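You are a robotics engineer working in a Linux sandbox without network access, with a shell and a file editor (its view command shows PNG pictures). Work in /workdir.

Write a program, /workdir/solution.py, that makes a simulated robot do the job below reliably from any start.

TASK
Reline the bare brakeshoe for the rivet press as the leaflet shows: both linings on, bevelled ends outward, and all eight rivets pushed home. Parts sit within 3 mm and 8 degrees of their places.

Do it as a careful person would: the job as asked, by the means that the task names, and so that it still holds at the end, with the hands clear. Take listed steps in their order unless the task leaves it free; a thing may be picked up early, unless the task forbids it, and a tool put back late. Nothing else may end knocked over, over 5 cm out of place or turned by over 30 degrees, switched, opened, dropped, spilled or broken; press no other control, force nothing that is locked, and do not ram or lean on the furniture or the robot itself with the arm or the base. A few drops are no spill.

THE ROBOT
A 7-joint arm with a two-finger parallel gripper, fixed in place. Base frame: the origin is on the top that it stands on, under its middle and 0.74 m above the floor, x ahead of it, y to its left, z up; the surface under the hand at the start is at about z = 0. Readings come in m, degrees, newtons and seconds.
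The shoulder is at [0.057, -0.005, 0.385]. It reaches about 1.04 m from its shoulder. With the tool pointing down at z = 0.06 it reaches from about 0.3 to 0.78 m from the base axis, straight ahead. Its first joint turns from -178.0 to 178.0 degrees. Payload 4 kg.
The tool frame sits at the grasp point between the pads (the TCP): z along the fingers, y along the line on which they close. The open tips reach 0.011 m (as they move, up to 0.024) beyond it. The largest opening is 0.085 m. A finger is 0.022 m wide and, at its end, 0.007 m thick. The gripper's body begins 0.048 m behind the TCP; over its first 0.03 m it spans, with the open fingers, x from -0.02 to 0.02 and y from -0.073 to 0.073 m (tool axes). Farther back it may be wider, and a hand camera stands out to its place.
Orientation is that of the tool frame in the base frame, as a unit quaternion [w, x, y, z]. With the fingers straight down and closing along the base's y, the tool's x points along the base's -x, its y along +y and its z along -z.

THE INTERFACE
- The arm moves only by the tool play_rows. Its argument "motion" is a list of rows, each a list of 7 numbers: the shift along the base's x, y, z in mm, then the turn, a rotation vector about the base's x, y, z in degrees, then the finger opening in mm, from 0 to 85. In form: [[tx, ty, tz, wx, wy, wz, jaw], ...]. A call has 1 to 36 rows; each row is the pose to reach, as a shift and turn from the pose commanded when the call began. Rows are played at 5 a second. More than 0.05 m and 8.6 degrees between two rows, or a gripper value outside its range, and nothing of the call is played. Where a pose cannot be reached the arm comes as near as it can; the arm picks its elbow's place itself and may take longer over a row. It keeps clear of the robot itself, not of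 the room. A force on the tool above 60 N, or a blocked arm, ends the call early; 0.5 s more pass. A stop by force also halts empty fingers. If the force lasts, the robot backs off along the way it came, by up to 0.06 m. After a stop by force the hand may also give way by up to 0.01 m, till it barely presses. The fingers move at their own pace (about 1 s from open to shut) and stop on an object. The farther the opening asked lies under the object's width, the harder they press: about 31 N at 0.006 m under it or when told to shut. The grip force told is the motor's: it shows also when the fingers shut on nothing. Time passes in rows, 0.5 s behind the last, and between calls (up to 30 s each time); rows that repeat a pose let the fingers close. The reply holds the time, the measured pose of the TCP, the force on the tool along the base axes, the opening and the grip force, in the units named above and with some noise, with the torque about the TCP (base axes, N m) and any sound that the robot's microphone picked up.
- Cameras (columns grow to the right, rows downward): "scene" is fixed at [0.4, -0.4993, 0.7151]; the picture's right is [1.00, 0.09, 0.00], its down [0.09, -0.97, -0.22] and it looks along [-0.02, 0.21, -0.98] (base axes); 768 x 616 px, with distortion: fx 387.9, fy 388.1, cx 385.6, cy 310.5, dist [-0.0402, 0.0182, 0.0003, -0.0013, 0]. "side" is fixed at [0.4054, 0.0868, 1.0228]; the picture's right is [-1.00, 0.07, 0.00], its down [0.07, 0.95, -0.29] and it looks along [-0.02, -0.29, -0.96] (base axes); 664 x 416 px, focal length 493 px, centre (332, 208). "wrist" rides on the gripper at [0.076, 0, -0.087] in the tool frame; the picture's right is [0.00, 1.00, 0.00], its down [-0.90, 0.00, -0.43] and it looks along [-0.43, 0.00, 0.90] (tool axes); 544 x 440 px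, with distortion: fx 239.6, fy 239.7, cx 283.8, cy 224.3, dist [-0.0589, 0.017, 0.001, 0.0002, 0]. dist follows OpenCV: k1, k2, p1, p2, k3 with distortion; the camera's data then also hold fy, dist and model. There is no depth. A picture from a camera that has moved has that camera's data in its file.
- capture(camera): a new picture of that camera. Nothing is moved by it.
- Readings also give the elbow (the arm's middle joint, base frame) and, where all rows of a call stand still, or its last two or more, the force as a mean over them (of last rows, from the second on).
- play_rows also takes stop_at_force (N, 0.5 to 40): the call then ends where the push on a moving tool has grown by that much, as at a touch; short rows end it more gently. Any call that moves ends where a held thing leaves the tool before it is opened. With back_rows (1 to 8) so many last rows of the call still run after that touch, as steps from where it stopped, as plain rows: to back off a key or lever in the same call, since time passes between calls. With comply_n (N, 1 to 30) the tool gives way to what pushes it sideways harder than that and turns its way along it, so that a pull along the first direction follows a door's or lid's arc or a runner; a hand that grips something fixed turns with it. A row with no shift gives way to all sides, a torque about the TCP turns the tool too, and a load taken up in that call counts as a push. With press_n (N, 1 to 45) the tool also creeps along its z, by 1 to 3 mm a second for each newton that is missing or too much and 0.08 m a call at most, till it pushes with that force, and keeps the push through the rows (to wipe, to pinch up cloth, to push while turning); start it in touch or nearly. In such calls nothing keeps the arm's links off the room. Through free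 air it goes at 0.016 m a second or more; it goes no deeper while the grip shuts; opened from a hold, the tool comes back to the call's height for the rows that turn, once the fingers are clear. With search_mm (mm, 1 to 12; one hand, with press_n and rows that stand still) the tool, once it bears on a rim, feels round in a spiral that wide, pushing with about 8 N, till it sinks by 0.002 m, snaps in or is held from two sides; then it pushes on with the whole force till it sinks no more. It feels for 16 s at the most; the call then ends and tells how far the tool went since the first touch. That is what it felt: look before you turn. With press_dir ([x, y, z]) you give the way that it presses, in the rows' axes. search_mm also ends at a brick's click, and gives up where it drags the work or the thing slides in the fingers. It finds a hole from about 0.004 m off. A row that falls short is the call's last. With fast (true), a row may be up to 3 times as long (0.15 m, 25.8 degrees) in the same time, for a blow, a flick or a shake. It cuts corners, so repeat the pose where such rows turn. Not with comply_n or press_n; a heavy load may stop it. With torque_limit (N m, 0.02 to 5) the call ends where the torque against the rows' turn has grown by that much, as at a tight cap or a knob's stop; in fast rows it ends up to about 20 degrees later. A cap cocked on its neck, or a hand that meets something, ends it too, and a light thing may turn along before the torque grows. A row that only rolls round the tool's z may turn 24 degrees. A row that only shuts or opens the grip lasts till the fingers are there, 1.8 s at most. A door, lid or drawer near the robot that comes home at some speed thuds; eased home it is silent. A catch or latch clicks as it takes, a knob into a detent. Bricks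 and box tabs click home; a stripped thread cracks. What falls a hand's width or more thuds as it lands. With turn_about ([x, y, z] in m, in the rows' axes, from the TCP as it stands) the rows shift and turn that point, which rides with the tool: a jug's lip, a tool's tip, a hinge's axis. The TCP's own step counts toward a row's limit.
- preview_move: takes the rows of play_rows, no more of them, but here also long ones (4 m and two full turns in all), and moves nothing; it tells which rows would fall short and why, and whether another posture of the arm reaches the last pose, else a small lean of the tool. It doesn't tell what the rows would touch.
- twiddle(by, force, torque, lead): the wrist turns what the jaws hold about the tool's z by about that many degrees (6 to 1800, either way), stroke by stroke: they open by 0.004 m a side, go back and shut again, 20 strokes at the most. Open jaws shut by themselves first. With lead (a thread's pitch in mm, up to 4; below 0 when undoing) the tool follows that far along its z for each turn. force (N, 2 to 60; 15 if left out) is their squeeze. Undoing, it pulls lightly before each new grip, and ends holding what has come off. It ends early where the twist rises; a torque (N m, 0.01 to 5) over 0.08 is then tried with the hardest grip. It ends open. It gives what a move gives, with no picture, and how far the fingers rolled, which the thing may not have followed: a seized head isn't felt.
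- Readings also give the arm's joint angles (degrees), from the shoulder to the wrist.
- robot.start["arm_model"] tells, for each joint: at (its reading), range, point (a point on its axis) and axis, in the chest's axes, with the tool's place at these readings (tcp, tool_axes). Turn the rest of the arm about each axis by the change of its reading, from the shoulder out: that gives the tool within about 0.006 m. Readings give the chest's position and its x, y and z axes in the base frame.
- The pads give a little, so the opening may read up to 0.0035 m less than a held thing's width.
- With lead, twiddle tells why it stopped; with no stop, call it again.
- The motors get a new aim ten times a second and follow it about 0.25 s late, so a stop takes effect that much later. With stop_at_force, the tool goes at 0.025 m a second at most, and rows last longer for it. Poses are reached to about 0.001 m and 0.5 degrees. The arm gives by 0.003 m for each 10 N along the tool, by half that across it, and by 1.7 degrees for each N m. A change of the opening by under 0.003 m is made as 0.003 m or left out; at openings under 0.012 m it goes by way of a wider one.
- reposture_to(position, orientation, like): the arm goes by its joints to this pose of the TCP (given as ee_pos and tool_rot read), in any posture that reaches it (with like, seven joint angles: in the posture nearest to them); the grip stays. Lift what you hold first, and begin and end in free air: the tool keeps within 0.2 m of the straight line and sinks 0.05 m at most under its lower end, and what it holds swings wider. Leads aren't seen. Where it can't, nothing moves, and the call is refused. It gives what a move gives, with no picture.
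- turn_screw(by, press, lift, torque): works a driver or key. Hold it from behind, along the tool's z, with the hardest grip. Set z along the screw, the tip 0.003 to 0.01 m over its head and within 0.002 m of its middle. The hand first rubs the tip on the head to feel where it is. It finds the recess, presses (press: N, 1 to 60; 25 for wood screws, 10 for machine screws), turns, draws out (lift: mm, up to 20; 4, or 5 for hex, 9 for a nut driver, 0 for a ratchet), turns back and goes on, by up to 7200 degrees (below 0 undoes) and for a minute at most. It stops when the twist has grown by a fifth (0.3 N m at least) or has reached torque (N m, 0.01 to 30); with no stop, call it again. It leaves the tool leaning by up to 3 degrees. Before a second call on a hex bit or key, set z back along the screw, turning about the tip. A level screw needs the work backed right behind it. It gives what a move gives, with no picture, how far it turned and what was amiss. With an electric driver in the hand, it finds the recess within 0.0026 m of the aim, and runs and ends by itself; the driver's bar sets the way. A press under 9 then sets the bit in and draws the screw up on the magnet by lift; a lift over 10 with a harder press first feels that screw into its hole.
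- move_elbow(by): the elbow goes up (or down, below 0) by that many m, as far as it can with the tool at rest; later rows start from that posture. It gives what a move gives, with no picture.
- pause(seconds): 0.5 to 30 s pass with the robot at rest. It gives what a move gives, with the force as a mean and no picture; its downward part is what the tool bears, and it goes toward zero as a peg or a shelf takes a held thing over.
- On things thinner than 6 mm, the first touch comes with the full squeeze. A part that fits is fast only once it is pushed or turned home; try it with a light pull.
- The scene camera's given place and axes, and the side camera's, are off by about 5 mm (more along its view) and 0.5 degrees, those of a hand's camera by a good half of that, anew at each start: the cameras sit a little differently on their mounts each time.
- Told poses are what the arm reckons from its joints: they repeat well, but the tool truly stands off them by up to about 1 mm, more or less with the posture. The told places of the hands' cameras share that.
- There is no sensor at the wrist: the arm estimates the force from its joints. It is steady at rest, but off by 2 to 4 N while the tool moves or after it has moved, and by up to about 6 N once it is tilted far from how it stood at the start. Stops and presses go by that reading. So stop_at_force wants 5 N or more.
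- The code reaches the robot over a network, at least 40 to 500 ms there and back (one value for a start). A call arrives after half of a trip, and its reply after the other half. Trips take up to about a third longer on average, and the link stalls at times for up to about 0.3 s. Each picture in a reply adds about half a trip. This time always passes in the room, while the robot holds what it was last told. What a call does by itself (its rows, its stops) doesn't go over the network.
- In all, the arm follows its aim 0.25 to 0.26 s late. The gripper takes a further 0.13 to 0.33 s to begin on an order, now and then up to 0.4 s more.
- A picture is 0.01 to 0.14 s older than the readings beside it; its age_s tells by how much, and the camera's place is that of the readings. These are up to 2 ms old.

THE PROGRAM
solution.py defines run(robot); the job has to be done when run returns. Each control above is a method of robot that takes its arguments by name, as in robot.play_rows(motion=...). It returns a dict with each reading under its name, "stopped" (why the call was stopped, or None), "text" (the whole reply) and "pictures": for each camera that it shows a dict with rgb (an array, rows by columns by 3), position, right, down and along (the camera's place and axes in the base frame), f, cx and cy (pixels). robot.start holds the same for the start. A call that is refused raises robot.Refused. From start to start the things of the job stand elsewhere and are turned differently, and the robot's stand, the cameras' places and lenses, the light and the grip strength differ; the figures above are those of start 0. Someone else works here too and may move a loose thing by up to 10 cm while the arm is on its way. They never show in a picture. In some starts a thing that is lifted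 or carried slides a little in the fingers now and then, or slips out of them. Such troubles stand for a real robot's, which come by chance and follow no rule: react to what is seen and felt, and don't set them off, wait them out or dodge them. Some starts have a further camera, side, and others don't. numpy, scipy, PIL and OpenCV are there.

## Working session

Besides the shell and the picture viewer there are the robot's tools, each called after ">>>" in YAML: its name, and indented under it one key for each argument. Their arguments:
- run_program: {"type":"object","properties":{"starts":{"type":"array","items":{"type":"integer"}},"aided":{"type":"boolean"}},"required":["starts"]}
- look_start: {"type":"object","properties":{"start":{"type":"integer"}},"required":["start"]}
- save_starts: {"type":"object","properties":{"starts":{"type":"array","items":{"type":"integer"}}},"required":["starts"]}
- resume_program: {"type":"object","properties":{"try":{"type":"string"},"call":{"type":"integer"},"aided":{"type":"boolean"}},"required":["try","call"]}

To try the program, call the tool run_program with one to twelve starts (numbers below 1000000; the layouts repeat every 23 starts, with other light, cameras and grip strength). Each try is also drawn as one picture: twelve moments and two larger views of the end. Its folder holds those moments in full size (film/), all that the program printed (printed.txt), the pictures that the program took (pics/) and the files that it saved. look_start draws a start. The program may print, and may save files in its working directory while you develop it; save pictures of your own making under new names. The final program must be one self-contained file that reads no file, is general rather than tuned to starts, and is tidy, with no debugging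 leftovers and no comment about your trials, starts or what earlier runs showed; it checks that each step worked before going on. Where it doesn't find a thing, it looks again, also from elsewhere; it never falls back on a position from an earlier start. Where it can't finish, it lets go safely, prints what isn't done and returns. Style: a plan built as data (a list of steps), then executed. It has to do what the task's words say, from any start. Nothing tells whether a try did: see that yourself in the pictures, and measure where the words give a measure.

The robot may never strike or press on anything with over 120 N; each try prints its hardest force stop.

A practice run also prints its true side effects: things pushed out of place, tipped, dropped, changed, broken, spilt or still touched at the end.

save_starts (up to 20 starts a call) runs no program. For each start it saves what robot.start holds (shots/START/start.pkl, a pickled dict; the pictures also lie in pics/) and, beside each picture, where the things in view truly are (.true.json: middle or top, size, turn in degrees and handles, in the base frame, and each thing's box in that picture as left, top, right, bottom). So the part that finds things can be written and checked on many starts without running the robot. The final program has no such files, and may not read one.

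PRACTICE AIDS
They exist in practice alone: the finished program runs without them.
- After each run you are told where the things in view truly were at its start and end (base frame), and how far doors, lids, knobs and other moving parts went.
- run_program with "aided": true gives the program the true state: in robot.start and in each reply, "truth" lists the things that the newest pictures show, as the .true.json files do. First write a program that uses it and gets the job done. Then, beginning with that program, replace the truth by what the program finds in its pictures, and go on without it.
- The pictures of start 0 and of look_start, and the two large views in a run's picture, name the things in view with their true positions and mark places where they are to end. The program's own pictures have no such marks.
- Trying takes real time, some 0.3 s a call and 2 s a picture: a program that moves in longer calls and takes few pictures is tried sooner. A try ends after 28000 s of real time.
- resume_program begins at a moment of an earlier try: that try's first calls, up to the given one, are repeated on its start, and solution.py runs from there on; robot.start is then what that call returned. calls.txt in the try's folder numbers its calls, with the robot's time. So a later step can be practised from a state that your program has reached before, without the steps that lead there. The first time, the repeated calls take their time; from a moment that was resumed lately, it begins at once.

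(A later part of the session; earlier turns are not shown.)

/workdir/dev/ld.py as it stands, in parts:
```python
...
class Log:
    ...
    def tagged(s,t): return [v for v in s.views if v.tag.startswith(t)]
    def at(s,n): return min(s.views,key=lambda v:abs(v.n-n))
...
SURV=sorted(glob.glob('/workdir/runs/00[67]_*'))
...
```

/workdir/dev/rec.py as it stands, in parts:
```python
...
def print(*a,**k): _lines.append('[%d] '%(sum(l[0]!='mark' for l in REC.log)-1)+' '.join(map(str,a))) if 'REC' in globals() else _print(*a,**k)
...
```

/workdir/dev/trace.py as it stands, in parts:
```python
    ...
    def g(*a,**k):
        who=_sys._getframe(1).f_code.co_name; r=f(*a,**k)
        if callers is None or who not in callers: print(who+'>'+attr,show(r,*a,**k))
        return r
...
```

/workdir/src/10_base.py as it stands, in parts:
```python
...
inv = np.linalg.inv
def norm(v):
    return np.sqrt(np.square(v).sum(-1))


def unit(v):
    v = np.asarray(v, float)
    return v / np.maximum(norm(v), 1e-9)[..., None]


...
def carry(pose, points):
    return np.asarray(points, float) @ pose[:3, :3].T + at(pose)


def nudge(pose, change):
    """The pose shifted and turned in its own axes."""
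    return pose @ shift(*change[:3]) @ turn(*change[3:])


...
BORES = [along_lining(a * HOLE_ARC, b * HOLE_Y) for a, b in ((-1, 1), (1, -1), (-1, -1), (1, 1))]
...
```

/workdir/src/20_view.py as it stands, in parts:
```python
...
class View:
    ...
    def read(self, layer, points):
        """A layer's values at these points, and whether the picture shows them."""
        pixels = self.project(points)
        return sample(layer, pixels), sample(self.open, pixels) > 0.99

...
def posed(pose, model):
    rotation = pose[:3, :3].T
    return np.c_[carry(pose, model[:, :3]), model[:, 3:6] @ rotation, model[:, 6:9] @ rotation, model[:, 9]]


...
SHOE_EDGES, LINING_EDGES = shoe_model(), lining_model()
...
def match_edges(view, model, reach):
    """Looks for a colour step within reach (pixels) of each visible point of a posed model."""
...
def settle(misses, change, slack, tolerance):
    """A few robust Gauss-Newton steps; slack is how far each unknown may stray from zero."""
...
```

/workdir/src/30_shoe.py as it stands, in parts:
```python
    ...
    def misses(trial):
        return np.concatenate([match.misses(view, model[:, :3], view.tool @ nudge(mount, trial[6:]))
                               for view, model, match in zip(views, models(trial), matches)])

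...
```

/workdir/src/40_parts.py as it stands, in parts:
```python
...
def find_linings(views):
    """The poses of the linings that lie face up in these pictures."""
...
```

View /workdir/view/a.png

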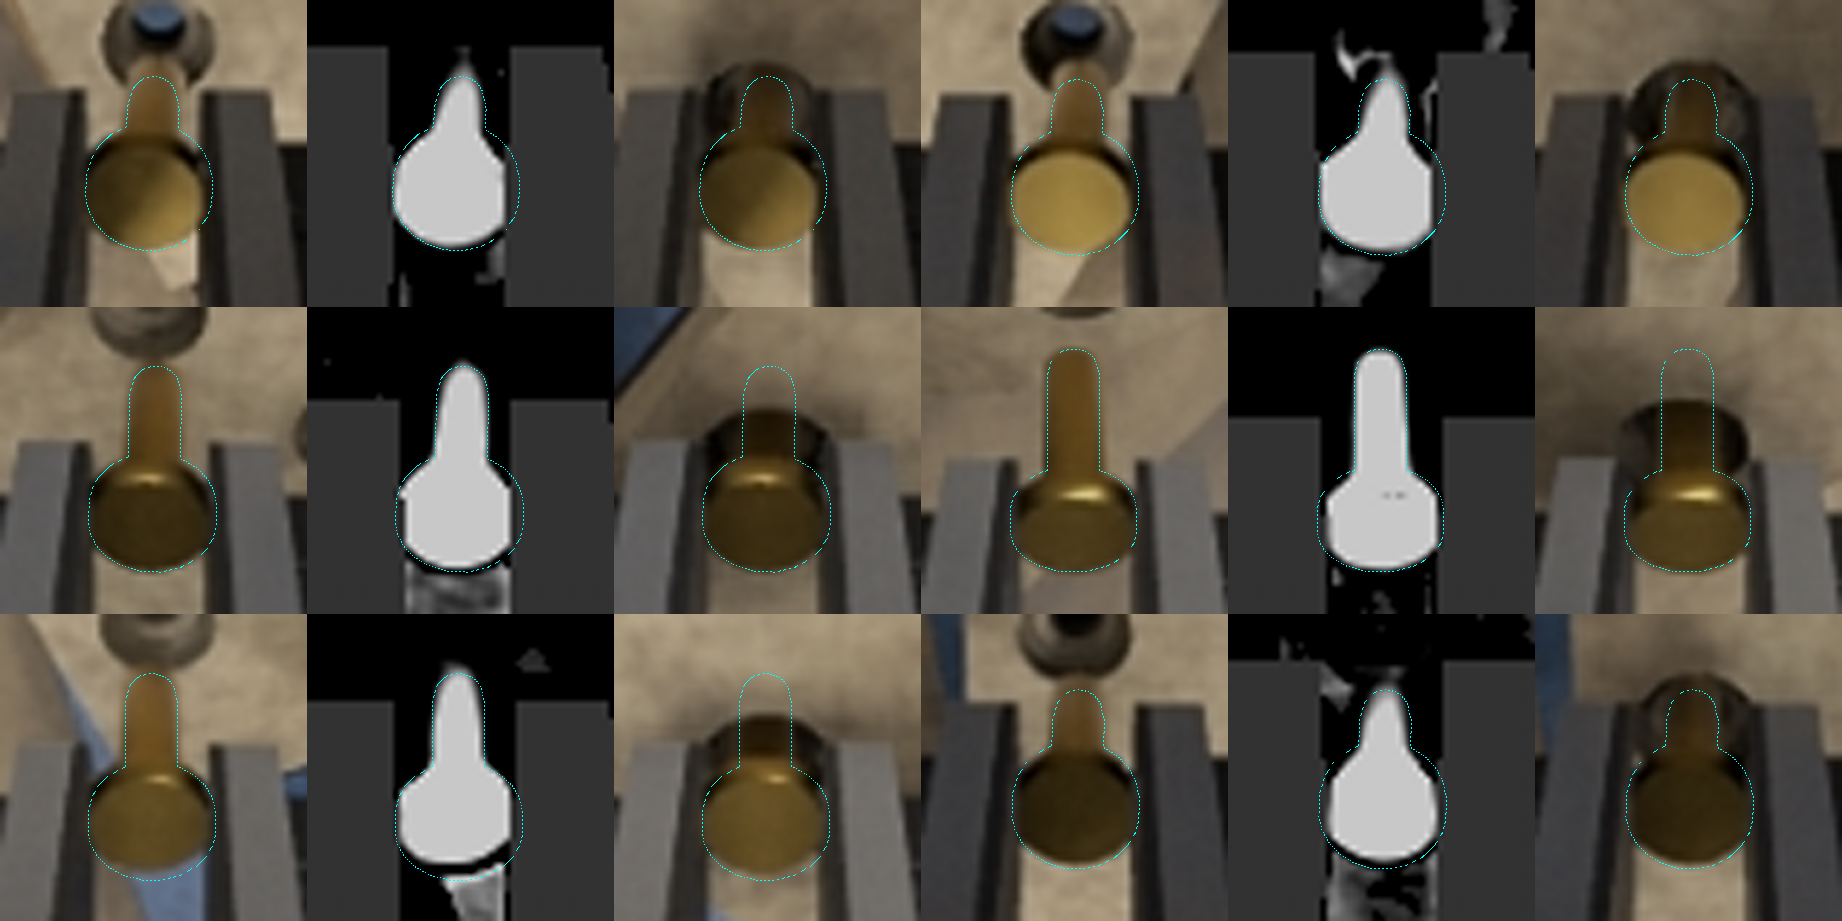

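```bash
cd /workdir && cat >> dev/ld.py <<'E'
def calls(L,a,b,text=False):
    cs=[c for c in L.log if c[0]!='mark']
    for n in range(a,b+1):
        name,kw,r=cs[n]
        if 'ee_pos' in r: print(n,name,len(kw.get('motion',[])),np.round(kw.get('motion',[[0]])[-1],1),np.array(r['ee_pos'])*1000,r['force'],r['finger_gap'],r['t'],r['stopped'] if text else bool(r['stopped']))
E
python - <<'E'
exec(open('dev/ld.py').read())
L=Log('runs/008_start0'); calls(L,43,49); calls(L,53,58,1); calls(L,181,187); calls(L,83,89,1)
L=Log('runs/008_start3'); calls(L,51,53,1); print(L.log[-1][2]['text'][-600:]); print(np.round(L.log[-1][1]['motion'])[:13])
E
```

```text
43 play_rows 2 [  0.5   1.5 -15.1   0.1  -0.2   0.1  67. ] [ 616.4 -156.9   55.2] [-0.6, 0.1, 1.1] 0.0673 51.2 False
44 play_rows 3 [ -0.    0.2 -13.5   0.2  -0.2   0.1  67. ] [ 616.5 -156.    41.9] [-0.3, -0.9, 1.0] 0.0673 52.4 False
45 play_rows 1 [-0.1 -0.7 -0.2 -0.5  0.2  0.1 67. ] [ 616.6 -157.2   41.9] [0.6, 0.3, 0.1] 0.0673 53.2 False
46 play_rows 1 [-0.2  0.5 -0.2  0.1  0.2  0.1 67. ] [ 616.7 -157.1   40.7] [0.5, -0.2, 0.3] 0.0673 54.1 False
47 play_rows 1 [-0.3  0.4  1.   0.1 -0.3  0.1 67. ] [ 616.2 -155.7   42.3] [0.7, 0.2, 0.1] 0.0673 54.9 False
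48 play_rows 2 [ 0.  0.  0.  0.  0. -0. 44.] [ 616.3 -155.6   42.5] [1.1, 0.3, 0.5] 0.056 56.3 False
49 play_rows 3 [-0.  0. 28.  0.  0. -0. 44.] [ 615.9 -156.3   70.5] [0.3, 0.6, -3.7] 0.056 57.5 False
53 play_rows 1 [-4.9 -0.7 -8.   0.2  0.5  0.  44. ] [ 452.1 -264.9  105.8] [1.0, 1.0, -2.6] 0.056 63.2 None
54 play_rows 1 [-0.3  0.  -0.4 -0.1  0.3 -0.  44. ] [ 452.  -264.8  105.4] [1.1, 0.9, -1.9] 0.056 64.0 None
55 play_rows 6 [-3.3 -0.1 -7.4 -0.   0.3 -0.1 44. ] [ 452.5 -265.   105. ] [0.6, 1.2, -0.6] 0.056 65.5 stopped in row 4: the force on the tool changed by as much as was asked; the commanded pose now lies on the row's line, as far along as the tool got
56 play_rows 1 [ 0.3  0.   0.7 -0.  -0.   0.  44. ] [ 452.1 -265.1  105.8] [-0.3, 0.9, -1.7] 0.056 66.3 None
57 play_rows 2 [ 0.  0.  0. -0.  0. -0. 67.] [ 452.2 -265.1  106. ] [-0.3, 1.1, -0.3] 0.0673 67.7 None
58 play_rows 3 [10.8 -0.  25.8 -0.   0.  -0.  67. ] [ 463.  -264.5  132.2] [0.0, 0.7, -2.8] 0.0673 68.9 None
181 play_rows 1 [ 3.6 -0.4 -7.7 -0.1 -0.3  0.2 44. ] [ 308.9 -265.5  108.7] [-0.2, -0.2, -1.5] 0.056 224.4 False
182 play_rows 1 [ 0.3  0.4 -0.5 -0.1  0.1  0.2 44. ] [ 308.8 -264.7  108.4] [-0.7, -0.5, -1.4] 0.056 225.2 False
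183 play_rows 1 [ 0.4 -0.4 -0.2 -0.1  0.1  0.2 44. ] [ 310.2 -265.3  107.6] [-1.4, 0.8, -0.6] 0.056 226.1 False
184 play_rows 5 [ 2.   0.2 -6.8  0.1  0.1 -0.2 44. ] [ 310.1 -265.2  107.5] [-1.8, 1.0, 0.4] 0.056 227.4 True
185 play_rows 1 [-0.2 -0.   0.8  0.   0.   0.  44. ] [ 310.  -265.2  108.1] [-1.1, 0.7, -1.4] 0.056 228.3 False
186 play_rows 2 [ 0.  0.  0.  0.  0.  0. 67.] [ 310.1 -265.3  108.1] [-1.0, 0.7, 0.0] 0.0673 229.7 False
187 play_rows 3 [-10.7  -0.   25.9   0.    0.    0.   67. ] [ 299.2 -265.2  134.6] [0.5, 0.2, -2.2] 0.0675 230.9 False
83 play_rows 2 [ -1.4  -0.7 -10.1  -0.2  -0.9   0.2   0. ] [ 421.2 -249.1  144.2] [0.7, 0.3, 0.3] 0.0125 97.4 None
84 play_rows 1 [-0.7  0.7  0.1  0.2 -0.1  0.1  0. ] [ 420.  -248.1  144.4] [0.3, -0.7, -0.3] 0.0125 98.2 None
85 play_rows 1 [ 0.5 -0.3 -0.1 -0.4  0.3  0.   0. ] [ 421.  -248.3  144.6] [-0.3, 0.4, 0.0] 0.0125 99.0 None
86 play_rows 6 [ -3.4  -0.1 -15.    0.2  -0.2  -0.3   0. ] [ 419.  -248.8  135.9] [0.2, 0.6, 0.3] 0.0125 100.8 stopped in row 6: the force on the tool changed by as much as was asked; the commanded pose now lies on the row's line, as far along as the tool got
88 play_rows 2 [ 0.  0.  0. -0. -0. -0. 23.] [ 419.  -248.8  135.9] [0.5, 0.6, -0.7] 0.0227 102.6 None
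89 play_rows 3 [ 5.3  0.1 27.5 -0.  -0.  -0.  23. ] [ 423.9 -248.7  163.3] [0.5, 0.2, -2.2] 0.0227 104.0 None
51 play_rows 3 [-0.1  0.  28.   0.   0.   0.  44. ] [241.1 511.8  75.8] [-0.6, 1.6, -2.3] 0.0559 63.6 None
53 play_rows 25 [  24.1 -156.3   37.2   -3.6  -32.9 -163.6   44. ] [249.5 456.3 110.7] [-1.4, 0.0, 0.6] 0.0445 66.1 stopped in row 10: the held thing left the tool; the commanded pose is now the measured one
t: 66.1
ee_pos: [0.2495, 0.4563, 0.1107]
tool_rot: [0.066, 0.986, 0.152, -0.009]
force: [-1.4, 0.0, 0.6]
moment: [-0.05, -0.2, 0.05]
finger_gap: 0.0445
gripper_force: 0.0
joint angles: [96.8, 59.8, 50.7, 89.5, -45.1, 61.0, -16.1]
elbow: [0.024, 0.3638, 0.5921]
joints allow a turn about the tool's z of: [170.0, -270.0]
chest position: [0.0001, -0.0, 0.3846]
chest axes: [[1.0, 0.0, 0.0], [0.0, 1.0, 0.0], [0.0, 0.0, 1.0]]
stopped in row 10: the held thing left the tool; the commanded pose is now the measured one
[[ -0.  -0.  34.   0.   0.  -0.  44.]
 [  1.  -7.  34.  -1.  -0.  -7.  44.]
 [  2. -14.  34.  -2.  -0. -14.  44.]
 [  3. -20.  35.  -3.  -1. -22.  44.]
 [  4. -27.  35.  -4.  -1. -29.  44.]
 [  5. -34.  35.  -5.  -2. -36.  44.]
 [  6. -41.  35.  -5.  -2. -43.  44.]
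 [  7. -48.  35.  -6.  -3. -51.  44.]
 [  8. -54.  35.  -7.  -4. -58.  44.]
 [  9. -61.  35.  -8.  -5. -65.  44.]
 [ 10. -68.  36.  -8.  -6. -72.  44.]
 [ 12. -75.  36.  -9.  -8. -79.  44.]
 [ 13. -82.  36.  -9.  -9. -87.  44.]]
```

```bash
cd /workdir && OMP_NUM_THREADS=1 python - <<'E'
exec(open('dev/ld.py').read())
L=Log('runs/008_start0'); cs=[c for c in L.log if 'ee_pos' in c[2]]; E=[];S=[]
for a,b in zip(cs,cs[1:]):
    if b[0]!='play_rows' or b[2]['stopped']: E.append([np.nan]*3);S.append(np.nan); continue
    d=np.array(b[1]['motion'][-1][:3])
    if norm(d)<1e-6: continue
    E.append((np.array(b[2]['ee_pos'])-a[2]['ee_pos'])*1000-d); S.append(norm(d))
E=np.array(E);S=np.array(S); print('std',np.nanstd(E,0),'small',np.nanstd(E[S<2],0),'lag',[round(np.nanmean(E[k:]*E[:-k])/np.nanmean(E*E),2) for k in(1,2,3)])
groups=np.r_[[0]*20,[1]*20,[2]*30,[3]*6,[2]*30,[3]*6,[4]*72]
P=LINING_EDGES[:,:3]; cen=np.zeros_like(P); cen[groups==4]=np.repeat([at(b) for b in BORES],18,0)
def model(q):
    m=LINING_EDGES.copy(); g=lambda k:(groups==k)[:,None]
    m[:,:3]+=g(0)*[-q[0],0,q[1]]+g(1)*[q[2],0,q[3]]+(g(2)|g(3))*np.sign(P)*[0,q[4],0]+g(4)*(unit(P-cen)*q[5]+np.sign(cen)*[q[6],q[7],0]+[0,0,q[8]])+g(3)*[0,0,q[9]]
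    return m
out=[]
for d in SURV:
    L=Log(d); V=L.tagged('survey1')+L.tagged('shoe'); p=[p for p in find_linings(V[:4])][0]; c=np.zeros(16)
    for reach in(2,1.5,1.5):
        M=[match_edges(v,posed(nudge(p,c[:6]),model(c[6:])),reach) for v in V]
        c=settle(lambda t:np.concatenate([m.misses(v,carry(nudge(p,t[:6]),model(t[6:])[:,:3])) for v,m in zip(V,M)]),c,[5]*16,.4)
    out.append(np.r_[at(inv(L.board)@p)[2],at(inv(L.board)@nudge(p,c[:6]))[2],at(L.board)[2],c[6:]])
print('z zfree zb | sq.x sq.z bev.x bev.z side bore.r bore.x bore.y bore.z slope.z'); print(np.mean(out,0)); print(np.std(out,0))
E
```

```text
std [0.41 0.47 0.44] small [0.47 0.45 0.4 ] lag [np.float64(-0.4), np.float64(-0.09), np.float64(-0.0)]
z zfree zb | sq.x sq.z bev.x bev.z side bore.r bore.x bore.y bore.z slope.z
[34.97 34.7  -0.68  0.03 -0.14  0.81 -0.14  0.18  0.01  0.1   0.    0.06  0.53]
[0.56 0.5  0.47 0.15 0.43 0.26 0.83 0.08 0.05 0.09 0.03 0.22 0.19]
```

```bash
cd /workdir && ls && ls src dev && wc -l src/*.py && cat src/10_base.py src/20_view.py
```

```text
dev
pics
runs
shots
solution.py
src
start0
view
dev:
build.sh
dump.py
e1.py
e2.py
e3.py
ld.py
m1.py
m2.py
m3.py
m4.py
mont.py
rec.py
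t1.py
t2.py
t3.py
t4.py
t5.py
t6.py
trace.py
vis.py
xlib.py

src:
10_base.py
20_view.py
30_shoe.py
40_parts.py
45_things.py
50_arm.py
60_bench.py
70_job.py
  148 src/10_base.py
  253 src/20_view.py
   65 src/30_shoe.py
  153 src/40_parts.py
   40 src/45_things.py
  165 src/50_arm.py
  237 src/60_bench.py
  259 src/70_job.py
 1320 total
"""Reline a brakeshoe: left lining, its four rivets, right lining, its four rivets.

Lengths are in mm and angles in degrees. A pose is a 4 x 4 matrix. The frames are:
  board   on the table under the shoe's middle; x along the shoe, y towards the leaflet
  lining  in the middle of its outer face; x towards the bevelled end, z outward
  rivet   in the middle of its head; the shank runs along -z
"""
import itertools
from dataclasses import dataclass, replace

import cv2
import numpy as np
from scipy import ndimage
from scipy.spatial.transform import Rotation

# The parts
BOARD_X, BOARD_Y, BOARD_TOP = 360, (-100, 180), 12
CRADLE_X, CRADLE_Y, CRADLE_TOP = 150, 45, 24
SHOE_RADIUS, SHOE_TOP, HALF_WIDTH = 165, 95, 28
LINING_RADIUS, LINING_ARC, LINING_SEAT, LINING_RISE = 174, 22, 22.5, 21
BEVEL_START, BEVEL_RADIUS = 16.5, 168.2
HOLE_ARC, HOLE_Y, HOLE_RADIUS, BORE_RADIUS = 11, 15, 3.2, 6.55
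HEAD_RADIUS, HEAD_HALF, SHANK_RADIUS, SHANK_END = 6, 1.5, 2.5, 21.5
RING_RADIUS, RING_TOP = 9.7, 21
RINGS = np.array([(x, y, RING_TOP) for x in (-291, -235, 235, 291) for y in (45, 97)], float)
LEAFLET_HALF, LEAFLET_LENGTH, LEAFLET_LEAN = 210, 305, 30

# The robot
SHOULDER = np.array([60.0, 0.0, 385.0])
UPPER_ARM, FOREARM, HAND_LENGTH = 420.8, 314.4, 309.5
NEAREST, FARTHEST = 252, 720
PAD_HALF, PAD_LENGTH = 11, 37.5
WIDE_OPEN = 85
STANDOFF = 28
FLOOR_DOUBT = 2.5
UP = np.array([0.0, 0.0, 1.0])
POINT_DOWN = np.diag([1.0, -1.0, -1.0, 1.0])


class Setback(Exception):
    """A step did not work this time."""


# ---------------------------------------------------------------- geometry

inv = np.linalg.inv


def norm(v):
    return np.sqrt(np.square(v).sum(-1))


def unit(v):
    v = np.asarray(v, float)
    return v / np.maximum(norm(v), 1e-9)[..., None]


def wrap(angle):
    return (angle + 180) % 360 - 180


def sin(angle):
    return np.sin(np.radians(angle))


def cos(angle):
    return np.cos(np.radians(angle))


def bearing(v):
    return np.degrees(np.arctan2(v[1], v[0]))


def angle_between(a, b):
    return np.degrees(np.arccos(np.clip(unit(a) @ unit(b), -1, 1)))


def shift(x=0.0, y=0.0, z=0.0):
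    pose = np.eye(4)
    pose[:3, 3] = x, y, z
    return pose


def turn(x=0.0, y=0.0, z=0.0):
    pose = np.eye(4)
    pose[:3, :3] = cv2.Rodrigues(np.radians(np.array([x, y, z], float)))[0]
    return pose


def turn_of(pose):
    return Rotation.from_matrix(pose[:3, :3]).as_rotvec(degrees=True)


def at(pose):
    return pose[:3, 3]


def axis(pose):
    return pose[:3, 2]


def carry(pose, points):
    return np.asarray(points, float) @ pose[:3, :3].T + at(pose)


def nudge(pose, change):
    """The pose shifted and turned in its own axes."""
    return pose @ shift(*change[:3]) @ turn(*change[3:])


def swing(a, b):
    """The shortest turn that takes direction a to direction b, as a rotation vector."""
    return unit(np.cross(a, b)) * angle_between(a, b)


def grid(*values):
    return np.stack(np.meshgrid(*values, indexing="ij"), -1).astype(float)


def cloud(*values):
    return grid(*values).reshape(-1, len(values))


def on_arc(radius, angle, y):
    return np.stack(np.broadcast_arrays(radius * sin(angle), y, radius * cos(angle)), -1).astype(float)


SHOE_AXIS = shift(z=SHOE_TOP - SHOE_RADIUS)


def lining_seat(side):
    """Where a lining belongs, in the board's frame; side is -1 (left) or 1 (right)."""
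    return SHOE_AXIS @ turn(z=90 - 90 * side) @ turn(y=LINING_SEAT) @ shift(z=LINING_RADIUS)


def along_lining(angle, y=0.0):
    """A place on a lining's outer face, in the lining's frame."""
    return shift(z=-LINING_RADIUS) @ turn(y=angle) @ shift(y=y, z=LINING_RADIUS)


BORES = [along_lining(a * HOLE_ARC, b * HOLE_Y) for a, b in ((-1, 1), (1, -1), (-1, -1), (1, 1))]


def tip_reach(gap):
    """How far the finger tips reach beyond the grasp point at this opening."""
    return np.sqrt(57.15 ** 2 - (gap / 2 - 5.7) ** 2) - 32.75


# ---------------------------------------------------------------- pictures

class View:
    """A picture with its camera's lens and pose; for the wrist camera also the hand's state."""

    def __init__(self, picture, tool=None, gap=None, mount=None):
        self.rgb = np.asarray(picture["rgb"], np.float32)
        self.focus = np.array([picture["f"], picture.get("fy", picture["f"])])
        self.centre = np.array([picture["cx"], picture["cy"]]) - 0.5
        self.dist = np.array(picture.get("dist", np.zeros(5)), float)
        self.tool, self.gap = tool, gap
        self.camera = told_camera(picture)
        self.open = np.zeros(self.rgb.shape[:2], np.float32)
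        self.open[3:-3, 3:-3] = 1
        if tool is not None:
            self.seat(mount)

    def seat(self, mount):
        """Places the camera on the hand, and blanks what the gripper hides."""
        self.camera = self.tool @ mount
        self.open[3:-3, 3:-3] = 1
        for corners in finger_hulls(self.gap):
            self.blank(self.open, carry(self.tool, corners))

    def blank(self, layer, corners):
        cv2.fillConvexPoly(layer, cv2.convexHull(np.round(self.project(corners)).astype(np.int32)), 0)

    def project(self, points, camera=None):
        camera = self.camera if camera is None else camera
        local = (points - at(camera)) @ camera[:3, :3]
        depth = np.maximum(local[..., 2], 1)
        x, y = np.clip(local[..., 0] / depth, -9, 9), np.clip(local[..., 1] / depth, -9, 9)
        r2 = np.minimum(x * x + y * y, 4)
        k1, k2, p1, p2, k3 = self.dist
        gain = 1 + r2 * (k1 + r2 * (k2 + r2 * k3))
        bent = (x * gain + 2 * p1 * x * y + p2 * (r2 + 2 * x * x), y * gain + p1 * (r2 + 2 * y * y) + 2 * p2 * x * y)
        return np.stack(bent, -1) * self.focus + self.centre

    def ground(self, pixels, height):
        """The points at this height that the pixels show."""
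        flat = cv2.undistortPoints(((pixels - self.centre) / self.focus)[:, None], np.eye(3), self.dist)[:, 0]
        rays = np.c_[flat, np.ones(len(flat))] @ self.camera[:3, :3].T
        return at(self.camera) + rays * (height - at(self.camera)[2]) / np.minimum(rays[:, 2:], -0.01)

    def read(self, layer, points):
        """A layer's values at these points, and whether the picture shows them."""
        pixels = self.project(points)
        return sample(layer, pixels), sample(self.open, pixels) > 0.99

    def blueness(self):
        red, _, blue = cv2.split(cv2.GaussianBlur(self.rgb, (0, 0), 1))
        return (blue - red) / (blue + red + 10)

    def tints(self):
        """For each pixel its yellowness, its redness and its brightness."""
        red, green, blue = cv2.split(np.log(cv2.GaussianBlur(self.rgb, (0, 0), 0.8) + 8))
        return np.dstack([green - blue, red - green, green])

    def lightness(self):
        return np.log(self.rgb.mean(2) + 10)


def told_camera(picture):
    pose = shift(*np.array(picture["position"]) * 1000)
    left, _, right = np.linalg.svd(np.c_[picture["right"], picture["down"], picture["along"]])
    pose[:3, :3] = left @ right
    return pose


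def finger_hulls(gap):
    """Corners of the convex pieces of the gripper that the wrist camera sees."""
    tip, half = tip_reach(gap), gap / 2
    hulls = [cloud((-22, 22), (-75, 75), (-75, -46))]
    for side in (-1, 1):
        pieces = (cloud((-11.5, 11.5), (half - 0.3, half + 8.5), (tip - 40, tip + 1)),
                  cloud((-9, 9), (half, half + 16), (tip - 40, tip - 3)),
                  np.r_[cloud((-16, 16), (half, half + 22), (tip - 50, tip - 35)),
                        cloud((-21, 21), (4, 75), (-70, -60)),
                        cloud((-16, 16), (half + 36,), (tip - 42,))])
        hulls += [piece * (1, side, 1) for piece in pieces]
    return hulls


def sample(layer, pixels):
    if layer.ndim == 3:
        return np.stack([sample(layer[..., k], pixels) for k in range(layer.shape[2])], -1)
    return ndimage.map_coordinates(layer, [pixels[..., 1], pixels[..., 0]], order=1, mode="nearest")


def vote(views, layers, points):
    """The mean of the layers at these points over the pictures that show them, and the number of those."""
    values, seen = np.array([view.read(layer, points) for view, layer in zip(views, layers)]).swapaxes(0, 1)
    return (values * seen).sum(0) / np.maximum(seen.sum(0), 1), seen.sum(0)


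def ramp(value, low, high):
    return np.clip((value - low) / (high - low), 0, 1)


def disc(width):
    return cv2.getStructuringElement(cv2.MORPH_ELLIPSE, (width, width))


def prominence(layer, width):
    """How far spots that are narrower than this stand out from all round them."""
    ground = cv2.erode(layer, disc(width))
    for _ in range(2 * width):
        ground = np.minimum(cv2.dilate(ground, np.ones((3, 3))), layer)
    return layer - ground


def specks(layer, width):
    """The layer without its patches that are longer than this."""
    _, labels, stats, _ = cv2.connectedComponentsWithStats((layer > 0.15).astype(np.uint8))
    return layer * (stats[:, 2:4].max(1) <= width)[labels]


def peaks(score, spacing, least):
    """The cells of the local maxima of a map, best first."""
    cells = np.argwhere((score == ndimage.maximum_filter(score, spacing)) & (score > least))
    return sorted(map(tuple, cells), key=lambda cell: -score[cell])


# ---------------------------------------------------------------- edge models
# A model is an array with one row for each edge point: its place, its tangent, the normal of
# its face, and how squarely (a cosine) that face has to be seen for the edge to count.

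def edge(points, tangents, normals, facing):
    points, tangents, normals = np.broadcast_arrays(points, tangents, normals)
    return np.c_[points, tangents, normals, np.full(len(points), facing)]


def line_edge(a, b, count, normal, facing=0.3):
    a, b = np.array(a, float), np.array(b, float)
    return edge(np.linspace(a, b, count + 2)[1:-1], unit(b - a), normal, facing)


def arc_edge(radius, first, last, y, count):
    angles = np.linspace(first, last, count)
    return edge(on_arc(radius, angles, y), on_arc(1, angles + 90, 0), on_arc(1, angles, 0), 0.35)


def circle_edge(radius, count, facing=0.45):
    angles = np.arange(count) * 360 / count
    spokes = np.c_[cos(angles), sin(angles), 0 * angles]
    return edge(spokes * radius, np.cross(UP, spokes), UP, facing)


def posed(pose, model):
    rotation = pose[:3, :3].T
    return np.c_[carry(pose, model[:, :3]), model[:, 3:6] @ rotation, model[:, 6:9] @ rotation, model[:, 9]]


def cradle_model():
    edges = []
    for a in (-1, 1):
        edges.append(line_edge((a * CRADLE_X, -CRADLE_Y, CRADLE_TOP), (a * CRADLE_X, CRADLE_Y, CRADLE_TOP), 16, UP))
        edges += [line_edge((a * CRADLE_X, b, CRADLE_TOP), (a * 100, b, CRADLE_TOP), 9, UP) for b in (-CRADLE_Y, CRADLE_Y)]
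    return np.vstack(edges)


def shoe_model():
    edges = [posed(SHOE_AXIS, arc_edge(SHOE_RADIUS, -42, 42, y, 50)) for y in (-HALF_WIDTH, HALF_WIDTH)]
    for side, bore in itertools.product((-1, 1), BORES):
        edges.append(posed(lining_seat(side) @ bore @ shift(z=SHOE_RADIUS - LINING_RADIUS), circle_edge(HOLE_RADIUS, 14)))
    return np.vstack(edges + [cradle_model()])


def lining_model():
    slope = on_arc(1, LINING_ARC + 18, 0)
    ends = [(LINING_RADIUS, -LINING_ARC, on_arc(1, -LINING_ARC, 0)), (BEVEL_RADIUS, LINING_ARC + 0.3, slope)]
    edges = [line_edge(on_arc(radius, angle, -HALF_WIDTH), on_arc(radius, angle, HALF_WIDTH), 20, normal, 0.15)
             for radius, angle, normal in ends]
    for y in (-HALF_WIDTH, HALF_WIDTH):
        edges.append(arc_edge(LINING_RADIUS, 1 - LINING_ARC, BEVEL_START - 0.5, y, 30))
        edges.append(line_edge(on_arc(LINING_RADIUS, BEVEL_START, y), on_arc(BEVEL_RADIUS, LINING_ARC, y), 6, slope, 0.15))
    outline = posed(shift(z=-LINING_RADIUS), np.vstack(edges))
    return np.vstack([outline] + [posed(bore, circle_edge(BORE_RADIUS, 18, 0.4)) for bore in BORES])


def pad_model(gap):
    """The pale side faces of the two finger pads, in the tool's frame."""
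    tip, edges = tip_reach(gap), []
    for side in (-1, 1):
        inner, outer = side * (gap / 2 + 1.3), side * (gap / 2 + 6.7)
        edges += [line_edge((PAD_HALF, y, tip), (PAD_HALF, y, tip - PAD_LENGTH), 14, (1, 0, 0)) for y in (inner, outer)]
        edges.append(line_edge((PAD_HALF, inner, tip - PAD_LENGTH), (PAD_HALF, outer, tip - PAD_LENGTH), 8, (1, 0, 0)))
    return np.vstack(edges)


SHOE_EDGES, LINING_EDGES = shoe_model(), lining_model()


@dataclass
class Match:
    """Where a picture shows edges near those of a model."""
    rows: np.ndarray
    pixels: np.ndarray
    across: np.ndarray
    expected: int

    def misses(self, view, points, camera=None):
        return ((view.project(points[self.rows], camera) - self.pixels) * self.across).sum(1)


def match_edges(view, model, reach):
    """Looks for a colour step within reach (pixels) of each visible point of a posed model."""
    pixels = view.project(model[:, :3])
    faces = (unit(at(view.camera) - model[:, :3]) * model[:, 6:9]).sum(1) > model[:, 9]
    rows = np.flatnonzero(faces & (sample(view.open, pixels) > 0.99))
    pixels = pixels[rows]
    along = unit(view.project(model[rows, :3] + 0.3 * model[rows, 3:6]) - pixels)
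    across = along[:, ::-1] * (-1, 1)
    offsets = np.arange(-reach - 1.5, reach + 1.6, 0.5)
    line = pixels[:, None] + across[:, None] * offsets[:, None]
    colours = sum(sample(view.rgb, line + k * along[:, None]) for k in (-0.6, 0.6)) / 2
    steps = norm(colours[:, 4:] - colours[:, :-4])
    offsets, before, step, after = offsets[3:-3], steps[:, :-2], steps[:, 1:-1], steps[:, 2:]
    crest = (step >= before) & (step > after) & (step > 7) & (sample(view.open, line[:, 3:-3]) > 0.99)
    best = (crest * step * np.exp(-0.5 * (offsets / reach) ** 2)).argmax(1)
    pick = np.arange(len(rows)), best
    offset = offsets[best] + 0.25 * (before - after)[pick] / np.minimum((before - 2 * step + after)[pick], -1e-6)
    found = crest[pick]
    return Match(rows[found], (pixels + across * offset[:, None])[found], across[found], len(rows))


def settle(misses, change, slack, tolerance):
    """A few robust Gauss-Newton steps; slack is how far each unknown may stray from zero."""
    slack = np.maximum(np.array(slack, float), 1e-4)
    error = misses(change)
    slopes = np.stack([(misses(change + step) - error) / 0.01 for step in np.eye(len(change)) * 0.01], 1)
    step = np.zeros(len(change))
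    for _ in range(6):
        weighted = slopes.T / (1 + ((error + slopes @ step) / tolerance) ** 2)
        step = -np.linalg.solve(weighted @ slopes + np.diag(slack ** -2), weighted @ error + change / slack ** 2)
    return change + step


def fit_edges(views, model, guess, slack, reaches=(6, 4, 3, 2, 1.5)):
    """Fits a model's pose to pictures. Gives the pose and the share of its edges that they confirm."""
    change = np.zeros(6)

    def misses(trial):
        points = carry(nudge(guess, trial), model[:, :3])
        return np.concatenate([match.misses(view, points) for view, match in zip(views, matches)])

    for reach in reaches:
        matches = [match_edges(view, posed(nudge(guess, change), model), reach) for view in views]
        change = settle(misses, change, slack, reach / 4)
    expected = max(sum(match.expected for match in matches), len(model) / 3)
    return nudge(guess, change), np.exp(-0.5 * (misses(change) / 0.7) ** 2).sum() / expected
```

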